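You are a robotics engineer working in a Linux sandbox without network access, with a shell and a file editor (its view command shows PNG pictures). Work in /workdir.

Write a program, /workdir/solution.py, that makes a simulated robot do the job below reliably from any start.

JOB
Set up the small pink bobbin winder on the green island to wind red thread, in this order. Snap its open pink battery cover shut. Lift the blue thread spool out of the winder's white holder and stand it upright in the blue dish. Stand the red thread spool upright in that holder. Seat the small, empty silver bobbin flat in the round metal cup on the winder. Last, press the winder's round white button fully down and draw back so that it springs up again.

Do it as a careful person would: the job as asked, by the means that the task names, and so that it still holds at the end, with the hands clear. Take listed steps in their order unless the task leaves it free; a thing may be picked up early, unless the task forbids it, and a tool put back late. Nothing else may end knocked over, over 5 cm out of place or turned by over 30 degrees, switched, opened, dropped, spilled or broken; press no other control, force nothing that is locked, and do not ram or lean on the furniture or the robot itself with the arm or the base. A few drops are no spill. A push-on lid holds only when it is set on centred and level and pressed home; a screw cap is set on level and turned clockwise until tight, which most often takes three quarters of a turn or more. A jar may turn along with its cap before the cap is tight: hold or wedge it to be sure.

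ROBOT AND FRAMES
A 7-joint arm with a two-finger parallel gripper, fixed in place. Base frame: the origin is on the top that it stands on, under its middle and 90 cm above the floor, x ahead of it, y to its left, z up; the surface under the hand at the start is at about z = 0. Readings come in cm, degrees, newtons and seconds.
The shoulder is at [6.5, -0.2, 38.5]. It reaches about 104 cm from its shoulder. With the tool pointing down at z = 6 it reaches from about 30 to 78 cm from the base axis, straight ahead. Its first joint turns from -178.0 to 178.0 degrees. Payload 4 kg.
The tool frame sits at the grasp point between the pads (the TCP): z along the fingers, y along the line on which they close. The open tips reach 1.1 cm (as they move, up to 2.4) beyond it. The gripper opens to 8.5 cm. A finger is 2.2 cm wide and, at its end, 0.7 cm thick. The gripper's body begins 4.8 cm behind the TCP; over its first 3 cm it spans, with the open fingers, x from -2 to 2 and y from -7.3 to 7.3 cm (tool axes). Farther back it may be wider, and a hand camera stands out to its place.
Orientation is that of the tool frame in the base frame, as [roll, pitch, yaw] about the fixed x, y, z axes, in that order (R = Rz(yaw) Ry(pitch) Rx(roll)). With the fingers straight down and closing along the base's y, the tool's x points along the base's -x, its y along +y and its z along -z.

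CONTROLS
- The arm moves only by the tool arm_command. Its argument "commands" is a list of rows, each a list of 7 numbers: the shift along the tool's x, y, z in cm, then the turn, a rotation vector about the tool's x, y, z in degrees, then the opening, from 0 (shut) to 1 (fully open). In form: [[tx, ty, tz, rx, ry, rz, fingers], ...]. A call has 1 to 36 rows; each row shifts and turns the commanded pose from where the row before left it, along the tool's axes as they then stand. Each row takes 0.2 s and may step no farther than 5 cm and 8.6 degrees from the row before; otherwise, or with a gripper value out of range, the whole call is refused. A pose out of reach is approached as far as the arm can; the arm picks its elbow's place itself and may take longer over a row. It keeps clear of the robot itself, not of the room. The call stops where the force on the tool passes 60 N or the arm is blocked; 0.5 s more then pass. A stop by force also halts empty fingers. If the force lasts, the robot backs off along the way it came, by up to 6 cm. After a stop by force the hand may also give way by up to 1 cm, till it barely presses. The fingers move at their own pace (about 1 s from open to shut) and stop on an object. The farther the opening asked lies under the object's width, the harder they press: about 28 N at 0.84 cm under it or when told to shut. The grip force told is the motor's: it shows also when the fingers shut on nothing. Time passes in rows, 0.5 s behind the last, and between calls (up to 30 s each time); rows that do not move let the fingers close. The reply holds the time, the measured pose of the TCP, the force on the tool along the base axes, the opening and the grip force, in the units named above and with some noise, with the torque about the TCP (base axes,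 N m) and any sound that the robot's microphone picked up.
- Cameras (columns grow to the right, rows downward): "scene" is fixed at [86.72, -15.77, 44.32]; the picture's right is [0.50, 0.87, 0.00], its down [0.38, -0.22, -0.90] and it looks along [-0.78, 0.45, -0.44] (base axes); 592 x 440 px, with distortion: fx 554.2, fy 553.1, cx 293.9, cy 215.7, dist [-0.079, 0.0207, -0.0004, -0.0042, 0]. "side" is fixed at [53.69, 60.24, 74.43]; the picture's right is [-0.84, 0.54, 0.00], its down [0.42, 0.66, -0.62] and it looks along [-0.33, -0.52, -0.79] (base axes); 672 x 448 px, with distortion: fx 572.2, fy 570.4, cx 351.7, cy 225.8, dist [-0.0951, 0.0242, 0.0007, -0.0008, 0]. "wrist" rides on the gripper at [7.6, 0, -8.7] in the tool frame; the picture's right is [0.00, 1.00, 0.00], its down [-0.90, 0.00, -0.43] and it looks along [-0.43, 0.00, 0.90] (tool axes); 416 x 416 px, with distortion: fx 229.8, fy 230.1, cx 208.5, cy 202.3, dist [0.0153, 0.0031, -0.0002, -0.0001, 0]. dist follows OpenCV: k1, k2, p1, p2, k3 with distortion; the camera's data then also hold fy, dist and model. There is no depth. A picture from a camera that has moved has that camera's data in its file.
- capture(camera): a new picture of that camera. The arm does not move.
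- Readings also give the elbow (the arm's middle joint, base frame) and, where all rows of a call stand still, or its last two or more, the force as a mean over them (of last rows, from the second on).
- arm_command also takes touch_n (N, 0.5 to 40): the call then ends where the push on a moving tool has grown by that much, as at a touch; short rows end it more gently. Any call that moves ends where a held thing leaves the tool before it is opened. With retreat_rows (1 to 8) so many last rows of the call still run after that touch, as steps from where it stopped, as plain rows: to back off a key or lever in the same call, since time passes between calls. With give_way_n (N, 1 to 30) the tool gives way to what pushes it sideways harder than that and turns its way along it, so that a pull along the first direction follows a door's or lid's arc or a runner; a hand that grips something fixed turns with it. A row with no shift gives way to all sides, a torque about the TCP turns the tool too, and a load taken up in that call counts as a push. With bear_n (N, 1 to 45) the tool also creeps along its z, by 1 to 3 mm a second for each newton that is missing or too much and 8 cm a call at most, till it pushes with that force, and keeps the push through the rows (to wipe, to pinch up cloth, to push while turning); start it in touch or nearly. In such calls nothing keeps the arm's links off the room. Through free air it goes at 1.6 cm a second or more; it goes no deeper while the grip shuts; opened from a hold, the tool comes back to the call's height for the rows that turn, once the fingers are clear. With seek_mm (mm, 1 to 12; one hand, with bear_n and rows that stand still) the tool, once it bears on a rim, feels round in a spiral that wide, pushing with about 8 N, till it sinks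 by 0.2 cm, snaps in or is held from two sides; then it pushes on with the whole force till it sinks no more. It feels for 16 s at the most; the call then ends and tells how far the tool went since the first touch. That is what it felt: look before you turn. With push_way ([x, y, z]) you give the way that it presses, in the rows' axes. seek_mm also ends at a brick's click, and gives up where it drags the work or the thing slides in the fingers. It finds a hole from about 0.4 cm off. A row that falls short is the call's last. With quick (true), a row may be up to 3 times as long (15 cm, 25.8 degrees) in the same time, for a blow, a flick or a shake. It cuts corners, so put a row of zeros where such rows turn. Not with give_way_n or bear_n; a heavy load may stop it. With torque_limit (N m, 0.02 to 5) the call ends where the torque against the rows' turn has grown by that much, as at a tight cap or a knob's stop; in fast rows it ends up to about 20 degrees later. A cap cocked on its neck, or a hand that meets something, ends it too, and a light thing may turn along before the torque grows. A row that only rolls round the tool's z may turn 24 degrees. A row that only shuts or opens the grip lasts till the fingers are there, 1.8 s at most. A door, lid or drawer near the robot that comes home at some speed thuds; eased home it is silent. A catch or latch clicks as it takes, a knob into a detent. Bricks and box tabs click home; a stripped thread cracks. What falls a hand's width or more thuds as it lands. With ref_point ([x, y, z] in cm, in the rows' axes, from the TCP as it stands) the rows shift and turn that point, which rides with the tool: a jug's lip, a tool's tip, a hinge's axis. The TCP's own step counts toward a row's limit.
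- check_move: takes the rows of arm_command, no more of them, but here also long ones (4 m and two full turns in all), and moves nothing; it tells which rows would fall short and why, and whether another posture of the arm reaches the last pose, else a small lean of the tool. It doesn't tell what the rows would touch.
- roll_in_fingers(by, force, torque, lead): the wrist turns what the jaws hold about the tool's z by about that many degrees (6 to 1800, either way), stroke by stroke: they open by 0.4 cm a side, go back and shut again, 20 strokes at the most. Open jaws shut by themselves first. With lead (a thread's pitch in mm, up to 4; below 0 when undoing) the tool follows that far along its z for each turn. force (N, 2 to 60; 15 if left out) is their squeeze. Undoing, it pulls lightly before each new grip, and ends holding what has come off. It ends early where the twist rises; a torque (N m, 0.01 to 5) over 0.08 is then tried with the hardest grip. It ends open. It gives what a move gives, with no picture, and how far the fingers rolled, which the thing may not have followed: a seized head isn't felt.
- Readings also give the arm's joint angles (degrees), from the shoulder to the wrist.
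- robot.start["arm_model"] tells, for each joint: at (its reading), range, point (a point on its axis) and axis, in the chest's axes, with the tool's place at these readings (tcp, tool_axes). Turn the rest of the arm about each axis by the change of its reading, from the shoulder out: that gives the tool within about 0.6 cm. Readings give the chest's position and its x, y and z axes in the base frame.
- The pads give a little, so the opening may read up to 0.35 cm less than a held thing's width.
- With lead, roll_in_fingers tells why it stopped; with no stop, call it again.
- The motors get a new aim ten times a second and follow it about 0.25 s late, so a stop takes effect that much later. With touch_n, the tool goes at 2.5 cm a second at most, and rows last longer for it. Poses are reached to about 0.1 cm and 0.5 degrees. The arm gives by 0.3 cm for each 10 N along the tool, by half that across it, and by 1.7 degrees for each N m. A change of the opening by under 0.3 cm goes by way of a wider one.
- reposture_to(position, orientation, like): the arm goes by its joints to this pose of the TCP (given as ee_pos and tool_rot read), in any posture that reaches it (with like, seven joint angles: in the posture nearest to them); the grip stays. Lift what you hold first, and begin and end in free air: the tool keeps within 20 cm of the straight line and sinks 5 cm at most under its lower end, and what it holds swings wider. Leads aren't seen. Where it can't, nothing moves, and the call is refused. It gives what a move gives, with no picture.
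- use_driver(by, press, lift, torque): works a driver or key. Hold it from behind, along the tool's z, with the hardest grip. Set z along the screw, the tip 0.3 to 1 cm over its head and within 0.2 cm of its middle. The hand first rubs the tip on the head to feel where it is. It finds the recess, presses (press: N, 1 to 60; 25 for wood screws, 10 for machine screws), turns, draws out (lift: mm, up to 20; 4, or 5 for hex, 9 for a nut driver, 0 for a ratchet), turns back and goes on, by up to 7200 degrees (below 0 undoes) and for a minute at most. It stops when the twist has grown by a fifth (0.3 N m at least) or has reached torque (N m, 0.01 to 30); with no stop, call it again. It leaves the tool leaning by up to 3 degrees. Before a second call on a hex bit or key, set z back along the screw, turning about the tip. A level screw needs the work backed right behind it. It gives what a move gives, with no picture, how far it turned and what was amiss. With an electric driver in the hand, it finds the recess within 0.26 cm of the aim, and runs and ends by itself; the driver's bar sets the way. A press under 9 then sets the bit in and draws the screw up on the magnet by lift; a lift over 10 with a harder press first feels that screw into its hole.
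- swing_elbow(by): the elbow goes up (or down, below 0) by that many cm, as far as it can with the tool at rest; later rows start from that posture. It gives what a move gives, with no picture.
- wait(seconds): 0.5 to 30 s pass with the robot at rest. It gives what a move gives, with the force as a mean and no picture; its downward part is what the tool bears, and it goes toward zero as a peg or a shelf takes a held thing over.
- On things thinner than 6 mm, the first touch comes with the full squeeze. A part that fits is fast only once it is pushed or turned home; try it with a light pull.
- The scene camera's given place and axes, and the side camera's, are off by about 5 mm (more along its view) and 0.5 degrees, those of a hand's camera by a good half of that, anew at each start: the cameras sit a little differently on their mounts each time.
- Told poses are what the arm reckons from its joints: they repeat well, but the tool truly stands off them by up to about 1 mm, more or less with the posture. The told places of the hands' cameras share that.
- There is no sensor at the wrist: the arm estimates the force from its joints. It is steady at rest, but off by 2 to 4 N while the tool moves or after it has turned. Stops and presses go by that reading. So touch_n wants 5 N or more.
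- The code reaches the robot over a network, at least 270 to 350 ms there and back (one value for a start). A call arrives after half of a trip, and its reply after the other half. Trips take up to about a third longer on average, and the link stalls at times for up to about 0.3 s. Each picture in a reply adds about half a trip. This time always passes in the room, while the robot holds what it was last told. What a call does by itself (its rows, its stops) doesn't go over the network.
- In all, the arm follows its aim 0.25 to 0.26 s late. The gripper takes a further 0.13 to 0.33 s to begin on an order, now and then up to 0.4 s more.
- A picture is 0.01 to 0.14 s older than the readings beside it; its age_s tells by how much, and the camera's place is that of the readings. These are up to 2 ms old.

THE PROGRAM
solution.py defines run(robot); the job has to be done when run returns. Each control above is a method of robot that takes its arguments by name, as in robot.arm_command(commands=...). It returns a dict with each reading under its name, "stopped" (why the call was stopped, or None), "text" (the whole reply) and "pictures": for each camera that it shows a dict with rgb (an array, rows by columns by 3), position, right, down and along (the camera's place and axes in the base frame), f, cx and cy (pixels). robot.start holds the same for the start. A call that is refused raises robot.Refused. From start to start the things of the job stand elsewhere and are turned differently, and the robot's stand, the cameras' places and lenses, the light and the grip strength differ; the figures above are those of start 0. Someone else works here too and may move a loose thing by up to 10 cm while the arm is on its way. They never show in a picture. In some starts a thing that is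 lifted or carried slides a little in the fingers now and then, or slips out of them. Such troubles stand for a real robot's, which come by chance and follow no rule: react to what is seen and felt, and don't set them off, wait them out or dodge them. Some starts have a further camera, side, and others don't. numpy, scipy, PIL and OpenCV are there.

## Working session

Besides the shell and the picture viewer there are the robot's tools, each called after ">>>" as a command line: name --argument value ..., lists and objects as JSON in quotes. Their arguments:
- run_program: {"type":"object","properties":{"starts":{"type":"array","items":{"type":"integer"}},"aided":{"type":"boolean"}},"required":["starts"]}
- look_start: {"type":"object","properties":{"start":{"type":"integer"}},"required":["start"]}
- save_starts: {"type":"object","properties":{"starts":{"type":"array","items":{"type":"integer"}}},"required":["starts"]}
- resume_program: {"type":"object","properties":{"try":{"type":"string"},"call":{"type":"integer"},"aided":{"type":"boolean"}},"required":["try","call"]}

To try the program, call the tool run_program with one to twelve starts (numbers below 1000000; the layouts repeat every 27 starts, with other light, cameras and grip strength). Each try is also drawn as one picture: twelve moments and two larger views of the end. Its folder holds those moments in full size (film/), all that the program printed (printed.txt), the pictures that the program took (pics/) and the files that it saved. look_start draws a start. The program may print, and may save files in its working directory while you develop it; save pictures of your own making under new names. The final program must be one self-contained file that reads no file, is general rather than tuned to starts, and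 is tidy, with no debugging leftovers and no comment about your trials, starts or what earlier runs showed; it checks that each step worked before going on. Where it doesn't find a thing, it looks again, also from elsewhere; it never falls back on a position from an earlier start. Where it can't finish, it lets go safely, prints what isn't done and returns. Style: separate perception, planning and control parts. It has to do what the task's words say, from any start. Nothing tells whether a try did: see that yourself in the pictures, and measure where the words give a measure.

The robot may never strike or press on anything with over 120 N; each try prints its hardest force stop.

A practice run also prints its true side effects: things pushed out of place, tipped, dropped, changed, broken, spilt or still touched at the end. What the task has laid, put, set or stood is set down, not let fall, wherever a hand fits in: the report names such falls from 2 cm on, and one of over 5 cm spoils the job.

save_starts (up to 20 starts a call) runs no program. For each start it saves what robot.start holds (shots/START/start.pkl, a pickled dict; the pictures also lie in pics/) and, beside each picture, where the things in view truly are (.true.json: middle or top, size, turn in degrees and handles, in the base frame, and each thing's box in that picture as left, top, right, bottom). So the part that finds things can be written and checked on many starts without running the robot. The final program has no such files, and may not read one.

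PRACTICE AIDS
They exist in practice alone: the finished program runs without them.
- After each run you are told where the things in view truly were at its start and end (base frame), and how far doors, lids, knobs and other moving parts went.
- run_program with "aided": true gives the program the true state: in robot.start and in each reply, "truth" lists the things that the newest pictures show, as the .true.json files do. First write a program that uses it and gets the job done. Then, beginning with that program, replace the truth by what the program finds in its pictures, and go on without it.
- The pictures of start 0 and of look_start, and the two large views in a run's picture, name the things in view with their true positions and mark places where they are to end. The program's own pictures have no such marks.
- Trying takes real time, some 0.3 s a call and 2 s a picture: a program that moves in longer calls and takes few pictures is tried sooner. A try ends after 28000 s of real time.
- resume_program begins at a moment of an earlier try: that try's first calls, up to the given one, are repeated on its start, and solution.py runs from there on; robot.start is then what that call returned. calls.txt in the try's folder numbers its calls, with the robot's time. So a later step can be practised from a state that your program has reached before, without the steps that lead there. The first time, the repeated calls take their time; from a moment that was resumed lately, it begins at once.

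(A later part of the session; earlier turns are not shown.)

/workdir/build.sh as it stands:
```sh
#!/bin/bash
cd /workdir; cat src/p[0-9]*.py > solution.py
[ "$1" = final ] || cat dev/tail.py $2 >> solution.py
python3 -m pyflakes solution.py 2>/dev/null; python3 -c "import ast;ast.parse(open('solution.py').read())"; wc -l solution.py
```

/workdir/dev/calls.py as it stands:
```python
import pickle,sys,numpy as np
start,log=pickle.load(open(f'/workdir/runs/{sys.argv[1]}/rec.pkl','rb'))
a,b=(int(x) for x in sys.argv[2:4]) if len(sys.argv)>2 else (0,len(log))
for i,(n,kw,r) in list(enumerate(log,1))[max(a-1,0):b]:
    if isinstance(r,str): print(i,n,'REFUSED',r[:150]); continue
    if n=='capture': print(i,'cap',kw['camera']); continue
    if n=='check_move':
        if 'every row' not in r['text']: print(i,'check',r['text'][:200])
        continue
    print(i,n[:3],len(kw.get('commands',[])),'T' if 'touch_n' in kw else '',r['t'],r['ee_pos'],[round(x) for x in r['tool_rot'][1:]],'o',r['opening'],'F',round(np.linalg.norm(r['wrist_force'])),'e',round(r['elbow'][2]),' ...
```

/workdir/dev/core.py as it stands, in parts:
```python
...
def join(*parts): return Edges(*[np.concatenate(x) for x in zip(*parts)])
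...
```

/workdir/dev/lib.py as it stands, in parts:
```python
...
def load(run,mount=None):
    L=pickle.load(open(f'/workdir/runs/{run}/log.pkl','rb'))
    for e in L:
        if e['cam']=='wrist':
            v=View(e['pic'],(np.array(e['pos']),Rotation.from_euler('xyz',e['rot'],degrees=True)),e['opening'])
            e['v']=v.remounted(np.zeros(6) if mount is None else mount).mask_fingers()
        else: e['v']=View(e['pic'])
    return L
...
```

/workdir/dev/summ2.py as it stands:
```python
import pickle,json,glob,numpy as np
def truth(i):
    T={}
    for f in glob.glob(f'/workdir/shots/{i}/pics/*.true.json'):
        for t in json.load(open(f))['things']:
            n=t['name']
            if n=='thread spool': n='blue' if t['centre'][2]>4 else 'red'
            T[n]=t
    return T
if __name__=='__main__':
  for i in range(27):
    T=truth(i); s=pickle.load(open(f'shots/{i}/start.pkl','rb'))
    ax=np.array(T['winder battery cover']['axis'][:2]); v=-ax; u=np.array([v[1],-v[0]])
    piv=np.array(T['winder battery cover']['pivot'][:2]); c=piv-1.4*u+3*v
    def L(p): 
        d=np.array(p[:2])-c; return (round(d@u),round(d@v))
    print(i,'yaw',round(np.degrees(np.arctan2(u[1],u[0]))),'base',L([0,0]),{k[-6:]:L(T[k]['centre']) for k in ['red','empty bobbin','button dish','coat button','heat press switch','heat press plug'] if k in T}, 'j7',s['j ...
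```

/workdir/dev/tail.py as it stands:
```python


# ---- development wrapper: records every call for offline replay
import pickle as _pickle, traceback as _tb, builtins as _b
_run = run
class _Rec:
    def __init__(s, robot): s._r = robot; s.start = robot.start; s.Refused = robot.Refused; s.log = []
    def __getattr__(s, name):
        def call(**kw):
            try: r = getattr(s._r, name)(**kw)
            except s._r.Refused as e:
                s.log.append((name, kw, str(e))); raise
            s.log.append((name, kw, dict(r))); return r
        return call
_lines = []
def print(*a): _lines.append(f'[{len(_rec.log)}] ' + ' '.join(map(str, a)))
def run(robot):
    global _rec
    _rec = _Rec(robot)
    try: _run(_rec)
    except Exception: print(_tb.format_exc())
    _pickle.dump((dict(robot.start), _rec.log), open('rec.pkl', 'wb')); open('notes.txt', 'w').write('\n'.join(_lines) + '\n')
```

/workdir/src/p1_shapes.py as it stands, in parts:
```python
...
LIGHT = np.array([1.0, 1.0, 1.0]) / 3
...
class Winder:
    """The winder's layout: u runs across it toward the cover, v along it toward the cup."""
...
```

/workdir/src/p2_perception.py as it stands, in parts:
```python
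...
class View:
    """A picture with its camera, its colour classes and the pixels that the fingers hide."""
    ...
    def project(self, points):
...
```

```bash
cd /workdir; ls runs/024_start2721; cat runs/024_start2721/printed.txt | head -30; for d in runs/*; do n=${d##*start}; [ $((n%27)) = 21 ] && echo $d; done; tail -8 runs/024_start2721/calls.txt | cut -c1-400
cd dev; python3 - <<'E'
from lib import *
s,log=pickle.load(open('/workdir/runs/024_start2721/rec.pkl','rb'))
for i in (171,172,173,174): print(log[i][2]['text'][:600],'\n')
E
```

```text
calls.txt
film
film.png
notes.txt
pics
printed.txt
rec.pkl
solution.py
runs/008_start21
runs/011_start21
runs/020_start48
runs/024_start2721
170 378.7 s arm_command
171 380.3 s arm_command
172 386.1 s arm_command
173 387.7 s arm_command
174 390.2 s arm_command
175 393.7 s arm_command
176 394.1 s capture
177 396.9 s arm_command
t: 386.1
ee_pos: [45.5, 4.13, 6.12]
tool_rot: [-179.7, -0.2, -89.7]
wrist_force: [-5.7, -1.6, 31.5]
wrist_torque: [0.06, 0.35, 0.21]
opening: 0.0
grasp_force: 25.0
joint angles: [52.0, 82.1, 81.9, 118.4, -87.0, 78.8, -24.0]
elbow: [32.61, 32.2, 43.59]
joints allow a turn about the tool's z of: [150.0, -200.0]
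chest position: [-0.02, 0.01, 38.48]
chest axes: [[1.0, 0.0, 0.0005], [0.0, 1.0, 0.0], [-0.0005, 0.0, 1.0]]
heard: click 

t: 387.7
ee_pos: [45.38, 4.21, 7.24]
tool_rot: [-179.8, -0.3, -89.5]
wrist_force: [0.1, 0.8, 1.7]
wrist_torque: [-0.22, 0.08, -0.07]
opening: 0.0
grasp_force: 25.8
joint angles: [52.4, 81.1, 83.3, 118.6, -85.4, 79.5, -24.3]
elbow: [32.3, 32.41, 44.32]
joints allow a turn about the tool's z of: [150.0, -200.0]
chest position: [0.0, 0.01, 38.48]
chest axes: [[1.0, 0.0, 0.0], [0.0, 1.0, 0.0], [0.0, 0.0, 1.0]] 

t: 390.2
ee_pos: [45.41, 4.09, 14.54]
tool_rot: [-179.8, -0.3, -89.6]
wrist_force: [-0.3, 0.7, -0.8]
mean force: [-0.52, 0.73, -0.33]
wrist_torque: [-0.09, 0.15, -0.11]
opening: 0.0
grasp_force: 25.9
joint angles: [53.6, 73.2, 90.5, 117.4, -74.8, 82.4, -26.6]
elbow: [30.9, 31.9, 50.02]
joints allow a turn about the tool's z of: [150.0, -330.0]
chest position: [0.0, 0.01, 38.48]
chest axes: [[1.0, 0.0, 0.0], [0.0, 1.0, 0.0], [0.0, 0.0, 1.0]] 

t: 393.7
ee_pos: [45.71, 0.9, 14.52]
tool_rot: [-179.9, 0.1, -90.3]
wrist_force: [0.8, 1.6, -0.3]
mean force: [0.62, 1.4, -0.19]
wrist_torque: [-0.36, 0.32, 0.0]
opening: 8.48
grasp_force: 0.1
joint angles: [48.6, 73.3, 90.5, 117.1, -75.0, 82.9, -22.6]
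elbow: [33.7, 29.6, 49.99]
joints allow a turn about the tool's z of: [150.0, -330.0]
chest position: [0.0, 0.01, 38.48]
chest axes: [[1.0, 0.0, 0.0], [0.0, 1.0, 0.0], [0.0, 0.0, 1.0]] 
```

```bash
cd /workdir; ./build.sh
```

```text
1891 solution.py
```

>>> run_program --starts '[5401,5404,5413,5415,5418,5419,5420,5421,5424,5426]'

```text
start 5401: the program ran to its end; ended at 437 s after 190 calls; force stops 0; side effects: none; picture: runs/025_start5401/film.png
truly, at the start (base frame, cm): winder battery cover middle [44.7, -2.9, 7.2], turned to 90.0 degrees (shut 0.0, open 90.0); thread spool middle [41.2, -4.4, 6.1], turned 0.0 degrees; button dish middle [49.8, 25.1, 1.8], turned -41.0 degrees; thread spool middle [53.1, -27.5, 2.5], turned -167.0 degrees; winder spool holder top [41.2, -4.4, 3.6], turned 90.0 degrees; empty bobbin middle [37.9, 19.4, 0.6], turned 53.0 degrees; inside of the winder spindle top [41.2, 4.6, 4.1], turned 90.0 degrees; winder button middle [45.4, 4.9, 3.9], slid to -0.0 (shut 0.0, open 0.3); heat press plug middle [59.5, -25.8, 12.7], turned 180.0 degrees; heat press switch middle [68.6, 3.9, 15.9], turned to -0.0 degrees (shut 0.0, open 50.0); heat press cord middle [62.1, -19.5, 2.5]; rechargeable battery middle [45.6, -2.8, 4.3], turned 90.0 degrees; bobbin winder middle [43.0, 0.1, 3.0], turned 90.0 degrees; winder spindle middle [41.2, 4.6, 4.1], turned to 0.0 degrees (shut 0.0, open 360.0); coat button middle [30.0, -18.9, 0.2], turned 0.0 degrees; heat press lid middle [89.0, -5.0, 28.5], turned to 57.7 degrees (shut 0.0, open 58.0)
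truly, at the end (base frame, cm): winder battery cover middle [46.3, -2.9, 5.0], turned to -0.0 degrees (shut 0.0, open 90.0); thread spool middle [49.8, 24.9, 2.9], turned -4.0 degrees; button dish middle [49.8, 25.1, 1.8], turned -41.0 degrees; thread spool middle [41.2, -4.2, 6.1], turned -31.0 degrees; winder spool holder top [41.2, -4.4, 3.6], turned 90.0 degrees; empty bobbin middle [41.3, 4.6, 4.7], turned -99.0 degrees; inside of the winder spindle top [41.2, 4.6, 4.1], turned 90.0 degrees; winder button middle [45.4, 4.9, 3.9], slid to -0.0 (shut 0.0, open 0.3); winder spindle middle [41.2, 4.6, 4.1], turned to 10034.0 degrees (shut 0.0, open 360.0); bobbin winder middle [43.0, 0.1, 3.0], turned 90.0 degrees; heat press switch middle [68.6, 3.9, 15.9], turned to -0.0 degrees (shut 0.0, open 50.0); heat press dial middle [68.6, 9.1, 5.5], turned to 0.0 degrees (shut 0.0, open 180.0); heat press plug middle [59.5, -25.8, 12.7], turned 180.0 degrees; heat press cord middle [62.1, -19.5, 2.5]; coat button middle [30.0, -18.9, 0.2], turned 0.0 degrees; heat press middle [83.7, -3.5, 8.5], turned -180.0 degrees
truly, parts that move: winder battery cover turns from 0 (shut) to 90 (open) degrees: 90 at the start, -0 to 90 on the way, -0 at the end; winder button slides from 0 (shut) to 3 (open) mm: -0 at the start, -0 to 3.1 on the way, -0 at the end; heat press switch turns from 0 (shut) to 50 (open) degrees: -0 at the start, -0 to -0 on the way, -0 at the end; winder spindle turns from 0 (shut) to 360 (open) degrees: 0 at the start, -0.1 to 10034 on the way, 10034 at the end; heat press lid turns from 0 (shut) to 58 (open) degrees: 57.7 at the start, 57.7 to 57.7 on the way, 57.7 at the end; heat press dial turns from 0 (shut) to 180 (open) degrees: 0 at the start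, 0 to 0 on the way, 0 at the end; winder battery bay spring slides from 0 (shut) to 3 (open) mm: 1.7 at the start, 1.7 to 1.7 on the way, 1.7 at the end; top island drawer slides from 0 (shut) to 408 (open) mm: 0 at the start, 0 to 0 on the way, 0 at the end

start 5404: the program ran to its end; ended at 438 s after 199 calls; force stops 0; side effects: none; picture: runs/025_start5404/film.png
truly, at the start (base frame, cm): winder battery cover middle [44.7, 0.0, 7.2], turned to 90.0 degrees (shut 0.0, open 90.0); thread spool middle [41.2, -1.5, 6.1], turned 0.0 degrees; button dish middle [52.9, 27.0, 1.8], turned -10.0 degrees; thread spool middle [58.4, 2.1, 2.5], turned -119.0 degrees; winder spool holder top [41.2, -1.5, 3.6], turned 90.0 degrees; empty bobbin middle [58.5, 15.0, 0.6], turned -157.0 degrees; inside of the winder spindle top [41.2, 7.5, 4.1], turned 90.0 degrees; winder button middle [45.4, 7.8, 3.9], slid to -0.0 (shut 0.0, open 0.3); winder spindle middle [41.2, 7.5, 4.1], turned to 0.0 degrees (shut 0.0, open 360.0); bobbin winder middle [43.0, 3.0, 3.0], turned 90.0 degrees; rechargeable battery middle [45.6, 0.1, 4.3], turned 90.0 degrees
truly, at the end (base frame, cm): winder battery cover middle [46.3, 0.0, 5.0], turned to -0.0 degrees (shut 0.0, open 90.0); thread spool middle [52.8, 26.8, 2.9], turned -8.0 degrees; button dish middle [52.9, 27.0, 1.8], turned -10.0 degrees; thread spool middle [41.2, -1.4, 6.1], turned -59.0 degrees; winder spool holder top [41.2, -1.5, 3.6], turned 90.0 degrees; empty bobbin middle [41.2, 7.5, 4.7], turned -23.0 degrees; inside of the winder spindle top [41.2, 7.5, 4.1], turned 90.0 degrees; winder button middle [45.4, 7.8, 3.9], slid to -0.0 (shut 0.0, open 0.3); winder spindle middle [41.2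, 7.5, 4.1], turned to 9673.4 degrees (shut 0.0, open 360.0); bobbin winder middle [43.0, 3.0, 3.0], turned 90.0 degrees; heat press switch middle [68.6, 8.9, 15.9], turned to -0.0 degrees (shut 0.0, open 50.0); heat press plug middle [59.5, -20.8, 12.7], turned 180.0 degrees; heat press dial middle [68.6, 14.1, 5.5], turned to 0.0 degrees (shut 0.0, open 180.0); heat press cord middle [62.1, -14.5, 2.5]; coat button middle [30.0, -16.0, 0.2], turned 0.0 degrees; heat press middle [83.7, 1.5, 8.5], turned -180.0 degrees
truly, parts that move: winder battery cover turns from 0 (shut) to 90 (open) degrees: 90 at the start, -0 to 90 on the way, -0 at the end; winder button slides from 0 (shut) to 3 (open) mm: -0 at the start, -0 to 3.1 on the way, -0 at the end; winder spindle turns from 0 (shut) to 360 (open) degrees: 0 at the start, -0.4 to 9673.4 on the way, 9673.4 at the end; heat press switch turns from 0 (shut) to 50 (open) degrees: -0 at the start, -0 to -0 on the way, -0 at the end; heat press dial turns from 0 (shut) to 180 (open) degrees: 0 at the start, 0 to 0 on the way, 0 at the end; winder battery bay spring slides from 0 (shut) to 3 (open) mm: 1.7 at the start, 1.7 to 1.7 on the way, 1.7 at the end; heat press lid turns from 0 (shut) to 58 (open) degrees: 57.7 at the start, 57.7 to 57.7 on the way, 57.7 at the end; top island drawer slides from 0 (shut) to 408 (open) mm: 0 at the start, 0 to 0 on the way, 0 at the end

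start 5413: the program ran to its end; ended at 412 s after 182 calls; force stops 0; side effects: none; picture: runs/025_start5413/film.png
truly, at the start (base frame, cm): winder battery cover middle [49.6, 1.0, 7.2], turned to 90.0 degrees (shut 0.0, open 90.0); thread spool middle [46.1, -0.5, 6.1], turned 0.0 degrees; button dish middle [49.9, 25.1, 1.8], turned 89.0 degrees; thread spool middle [37.2, -30.3, 2.5], turned 66.0 degrees; winder spool holder top [46.1, -0.5, 3.6], turned 90.0 degrees; empty bobbin middle [31.0, 21.5, 0.6], turned -136.0 degrees; inside of the winder spindle top [46.1, 8.5, 4.1], turned 90.0 degrees; winder button middle [50.3, 8.8, 3.9], slid to -0.0 (shut 0.0, open 0.3); heat press plug middle [59.5, -25.8, 12.7], turned 180.0 degrees; heat press cord middle [62.1, -19.5, 2.5]; heat press switch middle [68.6, 3.9, 15.9], turned to -0.0 degrees (shut 0.0, open 50.0); coat button middle [34.9, -15.0, 0.2], turned 0.0 degrees; bobbin winder middle [47.9, 4.0, 3.0], turned 90.0 degrees; winder spindle middle [46.1, 8.5, 4.1], turned to 0.0 degrees (shut 0.0, open 360.0); heat press dial middle [68.6, 9.1, 5.5], turned to 0.0 degrees (shut 0.0, open 180.0); heat press lid middle [89.0, -5.0, 28.5], turned to 57.7 degrees (shut 0.0, open 58.0)
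truly, at the end (base frame, cm): winder battery cover middle [51.2, 0.9, 5.0], turned to -0.0 degrees (shut 0.0, open 90.0); thread spool middle [50.0, 25.2, 2.9], turned 163.0 degrees; button dish middle [49.9, 25.1, 1.8], turned 89.0 degrees; thread spool middle [46.1, -0.5, 6.1], turned 113.0 degrees; winder spool holder top [46.1, -0.5, 3.6], turned 90.0 degrees; empty bobbin middle [46.1, 8.4, 4.7], turned -110.0 degrees; inside of the winder spindle top [46.2, 8.5, 4.1], turned 90.0 degrees; winder button middle [50.4, 8.7, 3.9], slid to -0.0 (shut 0.0, open 0.3); heat press switch middle [68.6, 3.9, 15.9], turned to -0.0 degrees (shut 0.0, open 50.0); winder spindle middle [46.2, 8.5, 4.1], turned to 9819.3 degrees (shut 0.0, open 360.0); bobbin winder middle [48.0, 4.0, 3.0], turned 90.0 degrees; heat press dial middle [68.6, 9.1, 5.5], turned to 0.0 degrees (shut 0.0, open 180.0); heat press plug middle [59.5, -25.8, 12.7], turned 180.0 degrees; heat press cord middle [62.1, -19.5, 2.5]; coat button middle [34.9, -15.0, 0.2], turned 0.0 degrees; heat press middle [83.7, -3.5, 8.5], turned -180.0 degrees
truly, parts that move: winder battery cover turns from 0 (shut) to 90 (open) degrees: 90 at the start, -0 to 90 on the way, -0 at the end; winder button slides from 0 (shut) to 3 (open) mm: -0 at the start, -0 to 3.1 on the way, -0 at the end; heat press switch turns from 0 (shut) to 50 (open) degrees: -0 at the start, -0 to -0 on the way, -0 at the end; winder spindle turns from 0 (shut) to 360 (open) degrees: 0 at the start, 0 to 9819.3 on the way, 9819.3 at the end; heat press dial turns from 0 (shut) to 180 (open) degrees: 0 at the start, 0 to 0 on the way, 0 at the end; heat press lid turns from 0 (shut) to 58 (open) degrees: 57.7 at the start, 57.7 to 57.7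 on the way, 57.7 at the end; winder battery bay spring slides from 0 (shut) to 3 (open) mm: 1.7 at the start, 1.7 to 1.7 on the way, 1.7 at the end; top island drawer slides from 0 (shut) to 408 (open) mm: 0 at the start, 0 to 0 on the way, 0 at the end

start 5415: the program ran to its end; ended at 448 s after 191 calls; force stops 0; side effects: none; picture: runs/025_start5415/film.png
truly, at the start (base frame, cm): winder battery cover middle [34.6, 11.0, 7.2], turned to 90.0 degrees (shut 0.0, open 90.0); thread spool middle [31.1, 9.5, 6.1], turned 0.0 degrees; button dish middle [54.6, 15.1, 1.8], turned -111.0 degrees; thread spool middle [44.5, 3.6, 2.5], turned -60.0 degrees; winder spool holder top [31.1, 9.5, 3.6], turned 90.0 degrees; empty bobbin middle [10.1, 36.8, 0.6], turned -33.0 degrees; inside of the winder spindle top [31.1, 18.5, 4.1], turned 90.0 degrees; winder button middle [35.3, 18.8, 3.9], slid to -0.0 (shut 0.0, open 0.3); rechargeable battery middle [35.5, 11.1, 4.3], turned 90.0 degrees; winder spindle middle [31.1, 18.5, 4.1], turned to 0.0 degrees (shut 0.0, open 360.0); bobbin winder middle [32.9, 14.0, 3.0], turned 90.0 degrees; heat press switch middle [68.6, 13.9, 15.9], turned to -0.0 degrees (shut 0.0, open 50.0); heat press dial middle [68.6, 19.1, 5.5], turned to 0.0 degrees (shut 0.0, open 180.0); heat press plug middle [59.5, -15.8, 12.7], turned 180.0 degrees; coat button middle [19.9, -5.0, 0.2], turned 0.0 degrees; heat press cord middle [62.1, -9.5, 2.5]
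truly, at the end (base frame, cm): winder battery cover middle [36.2, 11.0, 5.0], turned to -0.0 degrees (shut 0.0, open 90.0); thread spool middle [54.4, 15.1, 2.9], turned -80.0 degrees; button dish middle [54.6, 15.1, 1.8], turned -111.0 degrees; thread spool middle [31.0, 9.5, 6.1], turned -90.0 degrees; winder spool holder top [31.1, 9.5, 3.6], turned 90.0 degrees; empty bobbin middle [31.2, 18.5, 4.7], turned 143.0 degrees; inside of the winder spindle top [31.1, 18.5, 4.1], turned 90.0 degrees; winder button middle [35.3, 18.8, 3.9], slid to -0.0 (shut 0.0, open 0.3); winder spindle middle [31.1, 18.5, 4.1], turned to 9656.9 degrees (shut 0.0, open 360.0); bobbin winder middle [32.9, 14.0, 3.0], turned 90.0 degrees; heat press switch middle [68.6, 13.9, 15.9], turned to -0.0 degrees (shut 0.0, open 50.0); coat button middle [19.9, -5.0, 0.2], turned 0.0 degrees; heat press dial middle [68.6, 19.1, 5.5], turned to 0.0 degrees (shut 0.0, open 180.0); heat press plug middle [59.5, -15.8, 12.7], turned 180.0 degrees; heat press cord middle [62.1, -9.5, 2.5]
truly, parts that move: winder battery cover turns from 0 (shut) to 90 (open) degrees: 90 at the start, -0 to 90 on the way, -0 at the end; winder button slides from 0 (shut) to 3 (open) mm: -0 at the start, -0 to 3.1 on the way, -0 at the end; winder spindle turns from 0 (shut) to 360 (open) degrees: 0 at the start, -3.1 to 9656.9 on the way, 9656.9 at the end; heat press switch turns from 0 (shut) to 50 (open) degrees: -0 at the start, -0 to -0 on the way, -0 at the end; heat press dial turns from 0 (shut) to 180 (open) degrees: 0 at the start, 0 to 0 on the way, 0 at the end; winder battery bay spring slides from 0 (shut) to 3 (open) mm: 1.7 at the start, 1.7 to 1.7 on the way, 1.7 at the end; heat press lid turns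 from 0 (shut) to 58 (open) degrees: 57.7 at the start, 57.7 to 57.7 on the way, 57.7 at the end; top island drawer slides from 0 (shut) to 408 (open) mm: 0 at the start, 0 to 0 on the way, 0 at the end

start 5418: the program ran to its end; ended at 686 s after 309 calls; force stops 0; side effects: none; picture: runs/025_start5418/film.png
truly, at the start (base frame, cm): winder battery cover middle [54.7, 8.5, 7.2], turned to 90.0 degrees (shut 0.0, open 90.0); thread spool middle [53.3, 4.9, 6.1], turned 45.0 degrees; button dish middle [25.0, 24.7, 1.8], turned -67.0 degrees; thread spool middle [68.2, 7.6, 2.5], turned 124.0 degrees; winder spool holder top [53.3, 4.9, 3.6], turned 135.0 degrees; empty bobbin middle [44.7, 35.6, 0.6], turned -157.0 degrees; inside of the winder spindle top [47.0, 11.3, 4.1], turned 135.0 degrees; winder button middle [49.7, 14.5, 3.9], slid to -0.0 (shut 0.0, open 0.3); heat press switch middle [56.4, 40.7, 15.9], turned to -0.0 degrees (shut 0.0, open 50.0); heat press dial middle [52.7, 44.4, 5.5], turned to 0.0 degrees (shut 0.0, open 180.0)
truly, at the end (base frame, cm): winder battery cover middle [55.9, 9.6, 5.0], turned to -0.0 degrees (shut 0.0, open 90.0); thread spool middle [25.0, 24.7, 2.9], turned 59.0 degrees; button dish middle [25.0, 24.7, 1.8], turned -67.0 degrees; thread spool middle [53.2, 5.1, 6.1], turned -116.0 degrees; winder spool holder top [53.3, 4.9, 3.6], turned 135.0 degrees; empty bobbin middle [47.0, 11.4, 4.7], turned -156.0 degrees; inside of the winder spindle top [47.0, 11.3, 4.1], turned 135.0 degrees; winder button middle [49.8, 14.5, 3.9], slid to -0.0 (shut 0.0, open 0.3); winder spindle middle [47.0, 11.3, 4.1], turned to 9644.4 degrees (shut 0.0, open 360.0); heat press plug middle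 [70.9, 13.3, 12.7], turned -135.0 degrees; bobbin winder middle [51.4, 9.4, 3.0], turned 135.0 degrees; heat press cord middle [68.3, 19.5, 2.5]; heat press switch middle [56.4, 40.7, 15.9], turned to -0.0 degrees (shut 0.0, open 50.0); coat button middle [55.6, -13.2, 0.2], turned 45.0 degrees; heat press dial middle [52.7, 44.4, 5.5], turned to 0.0 degrees (shut 0.0, open 180.0); heat press middle [72.3, 46.1, 8.5], turned -135.0 degrees
truly, parts that move: winder battery cover turns from 0 (shut) to 90 (open) degrees: 90 at the start, -0 to 90 on the way, -0 at the end; winder button slides from 0 (shut) to 3 (open) mm: -0 at the start, -0 to 3.1 on the way, -0 at the end; heat press switch turns from 0 (shut) to 50 (open) degrees: -0 at the start, -0 to -0 on the way, -0 at the end; heat press dial turns from 0 (shut) to 180 (open) degrees: 0 at the start, 0 to 0 on the way, 0 at the end; winder spindle turns from 0 (shut) to 360 (open) degrees: 0 at the start, -0.7 to 9644.4 on the way, 9644.4 at the end; heat press lid turns from 0 (shut) to 58 (open) degrees: 57.7 at the start, 57.7 to 57.7 on the way, 57.7 at the end; winder battery bay spring slides from 0 (shut) to 3 (open) mm: 1.7 at the start, 1.7 to 1.7 on the way, 1.7 at the end; top island drawer slides from 0 (shut) to 408 (open) mm: 0 at the start, 0 to 0 on the way, 0 at the end

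start 5419: the program ran to its end; ended at 384 s after 174 calls; force stops 0; side effects: none; picture: runs/025_start5419/film.png
truly, at the start (base frame, cm): winder battery cover middle [32.3, 6.0, 7.2], turned to 90.0 degrees (shut 0.0, open 90.0); thread spool middle [28.8, 4.5, 6.1], turned 0.0 degrees; button dish middle [46.1, 6.2, 1.8], turned 129.0 degrees; thread spool middle [44.6, -11.9, 2.5], turned -36.0 degrees; winder spool holder top [28.8, 4.5, 3.6], turned 90.0 degrees; empty bobbin middle [27.8, 29.6, 0.6], turned 173.0 degrees; inside of the winder spindle top [28.8, 13.5, 4.1], turned 90.0 degrees; winder button middle [33.0, 13.8, 3.9], slid to -0.0 (shut 0.0, open 0.3); winder spindle middle [28.8, 13.5, 4.1], turned to 0.0 degrees (shut 0.0, open 360.0); bobbin winder middle [30.6, 9.0, 3.0], turned 90.0 degrees; rechargeable battery middle [33.2, 6.1, 4.3], turned 90.0 degrees
truly, at the end (base frame, cm): winder battery cover middle [33.9, 6.0, 5.0], turned to -0.0 degrees (shut 0.0, open 90.0); thread spool middle [46.0, 6.2, 2.9], turned -74.0 degrees; button dish middle [46.1, 6.2, 1.8], turned 129.0 degrees; thread spool middle [28.8, 4.6, 6.1], turned 83.0 degrees; winder spool holder top [28.8, 4.5, 3.6], turned 90.0 degrees; empty bobbin middle [28.8, 13.5, 4.7], turned -88.0 degrees; inside of the winder spindle top [28.8, 13.5, 4.1], turned 90.0 degrees; winder button middle [33.0, 13.8, 3.9], slid to -0.0 (shut 0.0, open 0.3); winder spindle middle [28.8, 13.5, 4.1], turned to 9803.2 degrees (shut 0.0, open 360.0); bobbin winder middle [30.6, 9.0, 3.0], turned 90.0 degrees; coat button middle [17.6, -10.0, 0.2], turned 0.0 degrees; heat press switch middle [68.6, 8.9, 15.9], turned to -0.0 degrees (shut 0.0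, open 50.0); heat press dial middle [68.6, 14.1, 5.5], turned to 0.0 degrees (shut 0.0, open 180.0); heat press plug middle [59.5, -20.8, 12.7], turned 180.0 degrees; heat press cord middle [62.1, -14.5, 2.5]
truly, parts that move: winder battery cover turns from 0 (shut) to 90 (open) degrees: 90 at the start, -0 to 90 on the way, -0 at the end; winder button slides from 0 (shut) to 3 (open) mm: -0 at the start, -0 to 3.1 on the way, -0 at the end; winder spindle turns from 0 (shut) to 360 (open) degrees: 0 at the start, -0.3 to 9803.2 on the way, 9803.2 at the end; heat press dial turns from 0 (shut) to 180 (open) degrees: 0 at the start, 0 to 0 on the way, 0 at the end; winder battery bay spring slides from 0 (shut) to 3 (open) mm: 1.7 at the start, 1.7 to 1.7 on the way, 1.7 at the end; heat press switch turns from 0 (shut) to 50 (open) degrees: -0 at the start, -0 to -0 on the way, -0 at the end; heat press lid turns from 0 (shut) to 58 (open) degrees: 57.7 at the start, 57.7 to 57.7 on the way, 57.7 at the end

start 5420: the program ran to its end; ended at 474 s after 216 calls; force stops 0; side effects: none; picture: runs/025_start5420/film.png
truly, at the start (base frame, cm): winder battery cover middle [33.2, 30.0, 7.2], turned to 90.0 degrees (shut 0.0, open 90.0); thread spool middle [31.8, 26.5, 6.1], turned 45.0 degrees; button dish middle [29.1, 65.8, 1.8], turned -39.0 degrees; thread spool middle [46.3, 3.0, 2.5], turned 57.0 degrees; winder spool holder top [31.8, 26.5, 3.6], turned 135.0 degrees; empty bobbin middle [13.4, 23.0, 0.6], turned 40.0 degrees; inside of the winder spindle top [25.4, 32.9, 4.1], turned 135.0 degrees; winder button middle [28.2, 36.1, 3.9], slid to -0.0 (shut 0.0, open 0.3); coat button middle [34.1, 8.3, 0.2], turned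 45.0 degrees; heat press plug middle [60.3, 23.8, 12.7], turned -135.0 degrees; rechargeable battery middle [33.8, 30.7, 4.3], turned 135.0 degrees; bobbin winder middle [29.8, 31.0, 3.0], turned 135.0 degrees
truly, at the end (base frame, cm): winder battery cover middle [34.3, 31.2, 5.0], turned to -0.0 degrees (shut 0.0, open 90.0); thread spool middle [29.2, 65.5, 2.9], turned -15.0 degrees; button dish middle [29.1, 65.8, 1.8], turned -39.0 degrees; thread spool middle [31.8, 26.5, 6.1], turned -153.0 degrees; winder spool holder top [31.8, 26.5, 3.6], turned 135.0 degrees; empty bobbin middle [25.5, 33.0, 4.7], turned -41.0 degrees; inside of the winder spindle top [25.4, 32.9, 4.1], turned 135.0 degrees; winder button middle [28.2, 36.1, 3.9], slid to -0.0 (shut 0.0, open 0.3); winder spindle middle [25.4, 32.9, 4.1], turned to 10104.7 degrees (shut 0.0, open 360.0); bobbin winder middle [29.9, 31.0, 3.0], turned 135.0 degrees; heat press switch middle [45.8, 51.3, 15.9], turned to -0.0 degrees (shut 0.0, open 50.0); heat press dial middle [42.1, 55.0, 5.5], turned to 0.0 degrees (shut 0.0, open 180.0); heat press plug middle [60.3, 23.8, 12.7], turned -135.0 degrees; heat press cord middle [57.7, 30.1, 2.5]; coat button middle [34.1, 8.3, 0.2], turned 45.0 degrees; heat press middle [61.7, 56.7, 8.5], turned -135.0 degrees
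truly, parts that move: winder battery cover turns from 0 (shut) to 90 (open) degrees: 90 at the start, -0 to 90 on the way, -0 at the end; winder button slides from 0 (shut) to 3 (open) mm: -0 at the start, -0 to 3.1 on the way, -0 at the end; winder spindle turns from 0 (shut) to 360 (open) degrees: 0 at the start, -1.1 to 10104.7 on the way, 10104.7 at the end; heat press switch turns from 0 (shut) to 50 (open) degrees: -0 at the start, -0 to -0 on the way, -0 at the end; heat press dial turns from 0 (shut) to 180 (open) degrees: 0 at the start, 0 to 0 on the way, 0 at the end; winder battery bay spring slides from 0 (shut) to 3 (open) mm: 1.7 at the start, 1.7 to 1.7 on the way, 1.7 at the end; heat press lid turns from 0 (shut) to 58 (open) degrees: 57.7 at the start, 57.7 to 57.7 on the way, 57.7 at the end; top island drawer slides from 0 (shut) to 408 (open) mm: 0 at the start, 0 to 0 on the way, 0 at the end

start 5421: the program ran to its end; ended at 417 s after 181 calls; force stops 0; side effects: none; picture: runs/025_start5421/film.png
truly, at the start (base frame, cm): winder battery cover middle [44.7, -3.6, 7.2], turned to 90.0 degrees (shut 0.0, open 90.0); thread spool middle [41.2, -5.1, 6.1], turned 0.0 degrees; button dish middle [30.4, 26.0, 1.8], turned -13.0 degrees; thread spool middle [55.9, -20.5, 2.5], turned -58.0 degrees; winder spool holder top [41.2, -5.1, 3.6], turned 90.0 degrees; empty bobbin middle [49.1, 13.4, 0.6], turned 111.0 degrees; inside of the winder spindle top [41.2, 3.9, 4.1], turned 90.0 degrees; winder button middle [45.4, 4.2, 3.9], slid to -0.0 (shut 0.0, open 0.3); heat press plug middle [59.5, -25.8, 12.7], turned 180.0 degrees; rechargeable battery middle [45.6, -3.5, 4.3], turned 90.0 degrees; coat button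 middle [30.0, -19.6, 0.2], turned 0.0 degrees; bobbin winder middle [43.0, -0.6, 3.0], turned 90.0 degrees; winder spindle middle [41.2, 3.9, 4.1], turned to 0.0 degrees (shut 0.0, open 360.0); heat press cord middle [62.1, -19.5, 2.5]; heat press switch middle [68.6, 3.9, 15.9], turned to -0.0 degrees (shut 0.0, open 50.0)
truly, at the end (base frame, cm): winder battery cover middle [46.3, -3.6, 5.0], turned to -0.0 degrees (shut 0.0, open 90.0); thread spool middle [30.5, 25.9, 2.9], turned 90.0 degrees; button dish middle [30.4, 26.0, 1.8], turned -13.0 degrees; thread spool middle [41.2, -5.0, 6.1], turned 62.0 degrees; winder spool holder top [41.2, -5.1, 3.6], turned 90.0 degrees; empty bobbin middle [41.3, 3.9, 4.7], turned -21.0 degrees; inside of the winder spindle top [41.2, 3.9, 4.1], turned 90.0 degrees; winder button middle [45.4, 4.2, 3.9], slid to -0.0 (shut 0.0, open 0.3); winder spindle middle [41.2, 3.9, 4.1], turned to 9962.3 degrees (shut 0.0, open 360.0); bobbin winder middle [43.0, -0.6, 3.0], turned 90.0 degrees; heat press switch middle [68.6, 3.9, 15.9], turned to -0.0 degrees (shut 0.0, open 50.0); heat press dial middle [68.6, 9.1, 5.5], turned to 0.0 degrees (shut 0.0, open 180.0); heat press plug middle [59.5, -25.8, 12.7], turned 180.0 degrees; heat press cord middle [62.1, -19.5, 2.5]; coat button middle [30.0, -19.6, 0.2], turned 0.0 degrees; heat press middle [83.7, -3.5, 8.5], turned -180.0 degrees
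truly, parts that move: winder battery cover turns from 0 (shut) to 90 (open) degrees: 90 at the start, -0 to 90 on the way, -0 at the end; winder button slides from 0 (shut) to 3 (open) mm: -0 at the start, -0 to 3.1 on the way, -0 at the end; winder spindle turns from 0 (shut) to 360 (open) degrees: 0 at the start, 0 to 9962.3 on the way, 9962.3 at the end; heat press switch turns from 0 (shut) to 50 (open) degrees: -0 at the start, -0 to -0 on the way, -0 at the end; heat press dial turns from 0 (shut) to 180 (open) degrees: 0 at the start, 0 to 0 on the way, 0 at the end; winder battery bay spring slides from 0 (shut) to 3 (open) mm: 1.7 at the start, 1.7 to 1.7 on the way, 1.7 at the end; heat press lid turns from 0 (shut) to 58 (open) degrees: 57.7 at the start, 57.7 to 57.7 on the way, 57.7 at the end; top island drawer slides from 0 (shut) to 408 (open) mm: 0 at the start, 0 to 0 on the way, 0 at the end

start 5424: the program ran to its end; ended at 400 s after 175 calls; force stops 0; side effects: none; picture: runs/025_start5424/film.png
truly, at the start (base frame, cm): winder battery cover middle [6.0, -50.0, 7.2], turned to 90.0 degrees (shut 0.0, open 90.0); thread spool middle [4.5, -46.5, 6.1], turned -90.0 degrees; button dish middle [29.0, -57.4, 1.8], turned -107.0 degrees; thread spool middle [3.6, -26.3, 2.5], turned 119.0 degrees; winder spool holder top [4.5, -46.5, 3.6], turned 0.0 degrees; empty bobbin middle [15.8, -30.8, 0.6], turned -106.0 degrees; inside of the winder spindle top [13.5, -46.5, 4.1], turned 0.0 degrees; winder button middle [13.8, -50.7, 3.9], slid to -0.0 (shut 0.0, open 0.3); heat press plug middle [-20.8, -59.5, 12.7], turned 90.0 degrees; coat button middle [-10.0, -35.3, 0.2], turned -90.0 degrees; heat press cord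 middle [-14.5, -62.1, 2.5]; rechargeable battery middle [6.1, -50.9, 4.3], turned 0.0 degrees; bobbin winder middle [9.0, -48.3, 3.0], turned 0.0 degrees; heat press switch middle [8.9, -68.7, 15.9], turned to -0.0 degrees (shut 0.0, open 50.0); winder spindle middle [13.5, -46.5, 4.1], turned to 0.0 degrees (shut 0.0, open 360.0)
truly, at the end (base frame, cm): winder battery cover middle [6.0, -51.6, 5.0], turned to -0.0 degrees (shut 0.0, open 90.0); thread spool middle [29.0, -57.5, 2.9], turned -74.0 degrees; button dish middle [29.0, -57.4, 1.8], turned -107.0 degrees; thread spool middle [4.5, -46.5, 6.1], turned 29.0 degrees; winder spool holder top [4.5, -46.5, 3.6], turned 0.0 degrees; empty bobbin middle [13.5, -46.6, 4.7], turned 148.0 degrees; inside of the winder spindle top [13.5, -46.5, 4.1], turned 0.0 degrees; winder button middle [13.8, -50.7, 3.9], slid to -0.0 (shut 0.0, open 0.3); heat press switch middle [8.9, -68.7, 15.9], turned to -0.0 degrees (shut 0.0, open 50.0); winder spindle middle [13.5, -46.5, 4.1], turned to 3164.7 degrees (shut 0.0, open 360.0); bobbin winder middle [9.0, -48.3, 3.0], turned 0.0 degrees; heat press dial middle [14.1, -68.7, 5.5], turned to 0.0 degrees (shut 0.0, open 180.0); heat press plug middle [-20.8, -59.5, 12.7], turned 90.0 degrees; heat press cord middle [-14.5, -62.1, 2.5]; coat button middle [-10.0, -35.3, 0.2], turned -90.0 degrees; heat press middle [1.5, -83.8, 8.5], turned 90.0 degrees
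truly, parts that move: winder battery cover turns from 0 (shut) to 90 (open) degrees: 90 at the start, -0 to 90 on the way, -0 at the end; winder button slides from 0 (shut) to 3 (open) mm: -0 at the start, -0 to 3 on the way, -0 at the end; heat press switch turns from 0 (shut) to 50 (open) degrees: -0 at the start, -0 to -0 on the way, -0 at the end; winder spindle turns from 0 (shut) to 360 (open) degrees: 0 at the start, 0 to 3164.7 on the way, 3164.7 at the end; heat press dial turns from 0 (shut) to 180 (open) degrees: 0 at the start, 0 to 0 on the way, 0 at the end; winder battery bay spring slides from 0 (shut) to 3 (open) mm: 1.7 at the start, 1.7 to 1.7 on the way, 1.7 at the end; heat press lid turns from 0 (shut) to 58 (open) degrees: 57.7 at the start, 57.7 to 57.7 on the way, 57.7 at the end; top island drawer slides from 0 (shut) to 408 (open) mm: 0 at the start, 0 to 0 on the way, 0 at the end

start 5426: the program ran to its end; ended at 422 s after 190 calls; force stops 0; side effects: none; picture: runs/025_start5426/film.png
truly, at the start (base frame, cm): winder battery cover middle [50.6, -14.0, 7.2], turned to 90.0 degrees (shut 0.0, open 90.0); thread spool middle [47.1, -15.5, 6.1], turned 0.0 degrees; button dish middle [40.0, 9.1, 1.8], turned 5.0 degrees; thread spool middle [25.4, -20.2, 2.5], turned 177.0 degrees; winder spool holder top [47.1, -15.5, 3.6], turned 90.0 degrees; empty bobbin middle [59.6, 13.4, 0.6], turned -178.0 degrees; inside of the winder spindle top [47.1, -6.5, 4.1], turned 90.0 degrees; winder button middle [51.3, -6.2, 3.9], slid to -0.0 (shut 0.0, open 0.3); heat press plug middle [59.5, -40.8, 12.7], turned 180.0 degrees; rechargeable battery middle [51.5, -13.9, 4.3], turned 90.0 degrees; coat button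 middle [35.9, -30.0, 0.2], turned 0.0 degrees; heat press switch middle [68.6, -11.1, 15.9], turned to -0.0 degrees (shut 0.0, open 50.0); heat press cord middle [62.1, -34.5, 2.5]; bobbin winder middle [48.9, -11.0, 3.0], turned 90.0 degrees; winder spindle middle [47.1, -6.5, 4.1], turned to 0.0 degrees (shut 0.0, open 360.0)
truly, at the end (base frame, cm): winder battery cover middle [52.2, -14.0, 5.0], turned to -0.0 degrees (shut 0.0, open 90.0); thread spool middle [40.1, 9.1, 2.9], turned 15.0 degrees; button dish middle [40.0, 9.1, 1.8], turned 5.0 degrees; thread spool middle [47.1, -15.4, 6.1], turned -154.0 degrees; winder spool holder top [47.1, -15.5, 3.6], turned 90.0 degrees; empty bobbin middle [47.1, -6.5, 4.7], turned -34.0 degrees; inside of the winder spindle top [47.2, -6.5, 4.1], turned 90.0 degrees; winder button middle [51.4, -6.2, 3.9], slid to -0.0 (shut 0.0, open 0.3); heat press switch middle [68.6, -11.1, 15.9], turned to -0.0 degrees (shut 0.0, open 50.0); winder spindle middle [47.2, -6.5, 4.1], turned to 9940.8 degrees (shut 0.0, open 360.0); bobbin winder middle [48.9, -11.0, 3.0], turned 90.0 degrees; heat press dial middle [68.6, -5.9, 5.5], turned to 0.0 degrees (shut 0.0, open 180.0); heat press plug middle [59.5, -40.8, 12.7], turned 180.0 degrees; heat press cord middle [62.1, -34.5, 2.5]; coat button middle [35.9, -30.0, 0.2], turned 0.0 degrees; heat press middle [83.7, -18.5, 8.5], turned -180.0 degrees
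truly, parts that move: winder battery cover turns from 0 (shut) to 90 (open) degrees: 90 at the start, -0 to 90 on the way, -0 at the end; winder button slides from 0 (shut) to 3 (open) mm: -0 at the start, -0 to 3 on the way, -0 at the end; heat press switch turns from 0 (shut) to 50 (open) degrees: -0 at the start, -0 to -0 on the way, -0 at the end; winder spindle turns from 0 (shut) to 360 (open) degrees: 0 at the start, 0 to 9940.8 on the way, 9940.8 at the end; heat press dial turns from 0 (shut) to 180 (open) degrees: 0 at the start, 0 to 0 on the way, 0 at the end; heat press lid turns from 0 (shut) to 58 (open) degrees: 57.7 at the start, 57.7 to 57.7 on the way, 57.7 at the end; winder battery bay spring slides from 0 (shut) to 3 (open) mm: 1.7 at the start, 1.7 to 1.7 on the way, 1.7 at the end; top island drawer slides from 0 (shut) to 408 (open) mm: 0 at the start, 0 to 0 on the way, 0 at the end
```

```bash
cd /workdir; dev/notes.sh 025; cd dev; python3 lid.py 025; cd ..; python3 dev/calls.py 025_start5424 160 200 | cut -c1-200; tail -4 runs/025_start5424/notes.txt
```

```text
== 025_start5401 OK  cali 0.92 wind 0.68 hove 0.83 pre 0.73 held 0.82 dish 0.96 in d 0.64 seat 0.91
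[50] room [(-75, 0.0, -1.2)
[95] room [(-225, 35.0, -0.5)
[149] seek bobbin [38. 20. 1.] [(0.56, 0.83, ([38.3, 19.3, 0.6])), (0.19, 0.19, ([-7. , 22.8, 0.6]))]
== 025_start5404 OK  cali 0.92 wind 0.61 hove 0.77 pre 0.82 held 0.78 dish 0.98 in d 0.63 seat 0.93
[51] room [(-90, 0.0, -1.7)
[95] room [(-150, 20.0, 1.1)
[146] room [(105, 18.0, 1.4)
[172] bobbin stopped [ 0.07 -0.04  0.55]
[175] bobbin stopped [-0.01 -0.02  0.51]
[179] bobbin stopped [ 0.01 -0.21  0.05]
== 025_start5413 OK  cali 0.89 wind 0.66 hove 0.72 pre 0.73 held 0.77 dish 1.0 in d 0.5 seat 0.83
[52] room [(90, 0.0, -1.1)
[76] in dish 0.5 [0.12 0.04 2.5 ]
[84] seek red spool [ 38. -32.  3.] [(0.55, 0.85, ([ 37.2, -30.3,  2.5]))]
[131] seek bobbin [31. 21. 1.] [(0.49, 0.77, ([31.4, 21. , 0.6])), (0.16, 0.16, ([-13.1, 29.8,  0.6]))]
== 025_start5415 OK  cali 0.87 wind 0.67 hove 0.8 pre 0.81 held 0.81 dish 0.98 in d 0.74 seat 0.89
[51] room [(-180, 0.0, 0.7)
[165] held 0.94 [ 0.   -0.03  0.17] 0.4
[170] bobbin stopped [-0.01 -0.04  0.2 ]
== 025_start5418 OK  cali 0.92 wind 0.67 hove 0.73 pre 0.71 held 0.82 dish 0.96 in d 0.71 seat 0.88
[106] room [(-195, 28.0, -1.4)
[117] Setback: the arm didn't get where it was sent (stopped in row 11: the force on the tool changed by as much as was asked; the commanded pose now lies on the row's li
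[125] seek red spool [68. 8. 2.] [(0.49, 0.65, ([68.2, 7.6, 2.5]))]
[140] room [(-180, 20.0, -0.8)
[152] Setback: the arm didn't get where it was sent (stopped in row 5: the force on the tool changed by as much as was asked; the commanded pose now lies on the row's lin
[175] room [(-180, 10.0, -0.8)
[189] Setback: the arm didn't get where it was sent (stopped in row 5: the force on the tool changed by as much as was asked; the commanded pose now lies on the row's lin
[211] room [(-165, 28.0, -0.6)
[267] room [(-120, 10.0, 2.5)
== 025_start5419 OK  cali 0.9 wind 0.6 hove 0.54 pre 0.78 held 0.84 dish 1.0 in d 0.67 seat 0.9
[84] room [(-150, 10.0, 2.3)
[142] hover bobbin 0.54 [-0.17 -0.21 -0.  ] -105 0.0
== 025_start5420 OK  cali 0.92 wind 0.56 hove 0.77 pre 0.67 held 0.69 dish 0.98 in d 0.63 seat 0.87
[50] room [(-105, 0.0, -2.9)
[104] room [(-195, 10.0, 3.2)
[152] room [(60, 25.0, 1.3)
[173] bobbin stopped [-0.04  0.    0.57]
[178] bobbin stopped [ 0.03 -0.03  0.56]
[182] bobbin stopped [ 0.11 -0.1   0.54]
[186] bobbin stopped [-0.07  0.09  0.55]
[190] bobbin stopped [0.17 0.15 0.53]
[194] bobbin stopped [-0.1  -0.14  0.57]
[198] bobbin stopped [ 0.22 -0.14  0.06]
== 025_start5421 OK  cali 0.91 wind 0.68 hove 0.8 pre 0.76 held 0.8 dish 1.0 in d 0.63 seat 0.85
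[53] room [(0, 0.0, -0.8)
[106] room [(-210, 20.0, 2.5)
== 025_start5424 OK  cali 0.93 wind 0.7 hove 0.58 pre 0.83 held 0.84 dish 1.0 in d 0.64 seat 0.91
[51] room [(-180, 0.0, -1.9)
[174] button True False
== 025_start5426 OK  cali 0.93 wind 0.67 hove 0.7 pre 0.78 held 0.84 dish 1.0 in d 0.77 seat 0.9
[134] seek bobbin [58. 13. 1.] [(0.53, 0.8, ([59.7, 13.4, 0.6])), (0.19, 0.2, ([64.8, -7.7, 0.6]))]
[145] room [(0, 0.0, -0.5)
10 [(2.9, 57, '025_start5420'), (4.1, 270, '025_start5418'), (4.5, 145, '025_start5404'), (5.9, 47, '025_start5424'), (6.6, 151, '025_start5426'), (7.1, 46, '025_start5401'), (7.2, 48, '025_start5413'), (8.0, 109, '025_start5421'), (8.8, 56, '025_start5415'), (16.4, 44, '025_start5419')]
160 arm 1  360.9 [13.61, -46.58, 14.47] [0, 180] o 8.48 F 2 e 47 j7 -40  
161 arm 5  362.8 [10.56, -46.56, 14.48] [0, 180] o 8.48 F 1 e 47 j7 -36  
162 cap wrist
163 arm 19  367.9 [13.51, -49.6, 14.59] [0, -90] o 8.48 F 4 e 50 j7 45  
164 cap wrist
165 arm 20  373.5 [13.85, -50.72, 17.55] [0, 180] o 8.48 F 1 e 48 j7 -45  
166 arm 6 T 376.0 [13.87, -50.75, 14.57] [0, 180] o 8.48 F 2 e 46 j7 -45  
167 cap wrist
168 arm 1  379.1 [13.87, -50.76, 14.57] [0, 180] o 0.0 F 1 e 46 j7 -45  
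169 arm 11 T 383.4 [13.84, -50.8, 7.3] [0, 180] o 0.0 F 2 e 41 j7 -44  
170 arm 25  389.3 [13.89, -50.84, 6.16] [0, 180] o 0.0 F 31 e 41 j7 -44  click
171 arm 3  390.9 [13.91, -50.81, 7.28] [0, 180] o 0.0 F 1 e 41 j7 -44  
172 arm 8  393.4 [13.86, -50.78, 14.47] [0, 180] o 0.0 F 1 e 46 j7 -45  
173 arm 7  396.9 [10.58, -50.91, 14.48] [0, 180] o 8.51 F 1 e 46 j7 -41  
174 cap wrist
175 arm 9  400.2 [10.6, -51.0, 23.97] [0, 180] o 8.51 F 2 e 52 j7 -44  
[164] seat bobbin 1.0 [ 0.09 -0.02]
[167] winder 0.79 [0.01 0.01 0.02]
[174] button True False
[174] The winder is set up.
```

```bash
cd /workdir; cat > dev/x_press.py <<'E'

def run(robot):
    rng = np.random.default_rng(1); W = Winder(9.0, -48.3, -90); out = []; ims = []
    def cmd(rows): return robot.arm_command(commands=[[float(a), float(b), float(c), 0, 0, 0, 0.0] for a, b, c in rows])
    def lamp():
        v = View(robot.capture(camera='wrist')['pictures']['wrist']); p = np.round(v.project(W.lamp)).astype(int)
        im = v.rgb[p[1] - 25:p[1] + 25, p[0] - 25:p[0] + 25]; ims.append(im.astype(np.uint8))
        g = cv2.blur(im, (5, 5)) @ LIGHT
        return int(g[8:-8, 8:-8].min() > 0.6 * np.median(g))
    S = dict(A=([0.1] * 25, [-2.5 / 3] * 3, False), B=([0.5] * 5 + [0, 0], [-2.5 / 2] * 2, True),
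             C=([0.1] * 25, [-0.25] * 10, False), D=([0.5] * 4 + [0, 0], [-2.0], True))
    for k in range(10):
        for name, (down, up, one) in S.items():
            o = rng.uniform(-0.12, 0.12, 2); cmd([(o[0], o[1], 0), (0, 0, 0)])
            if one:
                r = r2 = cmd([(0, 0, z) for z in down + up]); held = '-'; h2 = ''
            else:
                r = cmd([(0, 0, z) for z in down]); held = lamp(); r2 = cmd([(0, 0, z) for z in up]); h2 = r2.get('heard')
            after = lamp()
            out.append(f"{name} off {o.round(2)} F {r['wrist_force'][2]:.0f} z {r['ee_pos'][2]} heard {r.get('heard')} / {h2} held {held} after {after} {r['stopped'] or ''}")
            cmd([(-o[0], -o[1], 0)]); robot.wait(seconds=16)
    open('notes.txt', 'w').write('\n'.join(sorted(out)) + '\n')
    cv2.imwrite('lamps.png', np.vstack([np.hstack(ims[i:i + 12]) for i in range(0, 60, 12)])[..., ::-1])
E
./build.sh dev dev/x_press.py
```

```text
1914 solution.py
```

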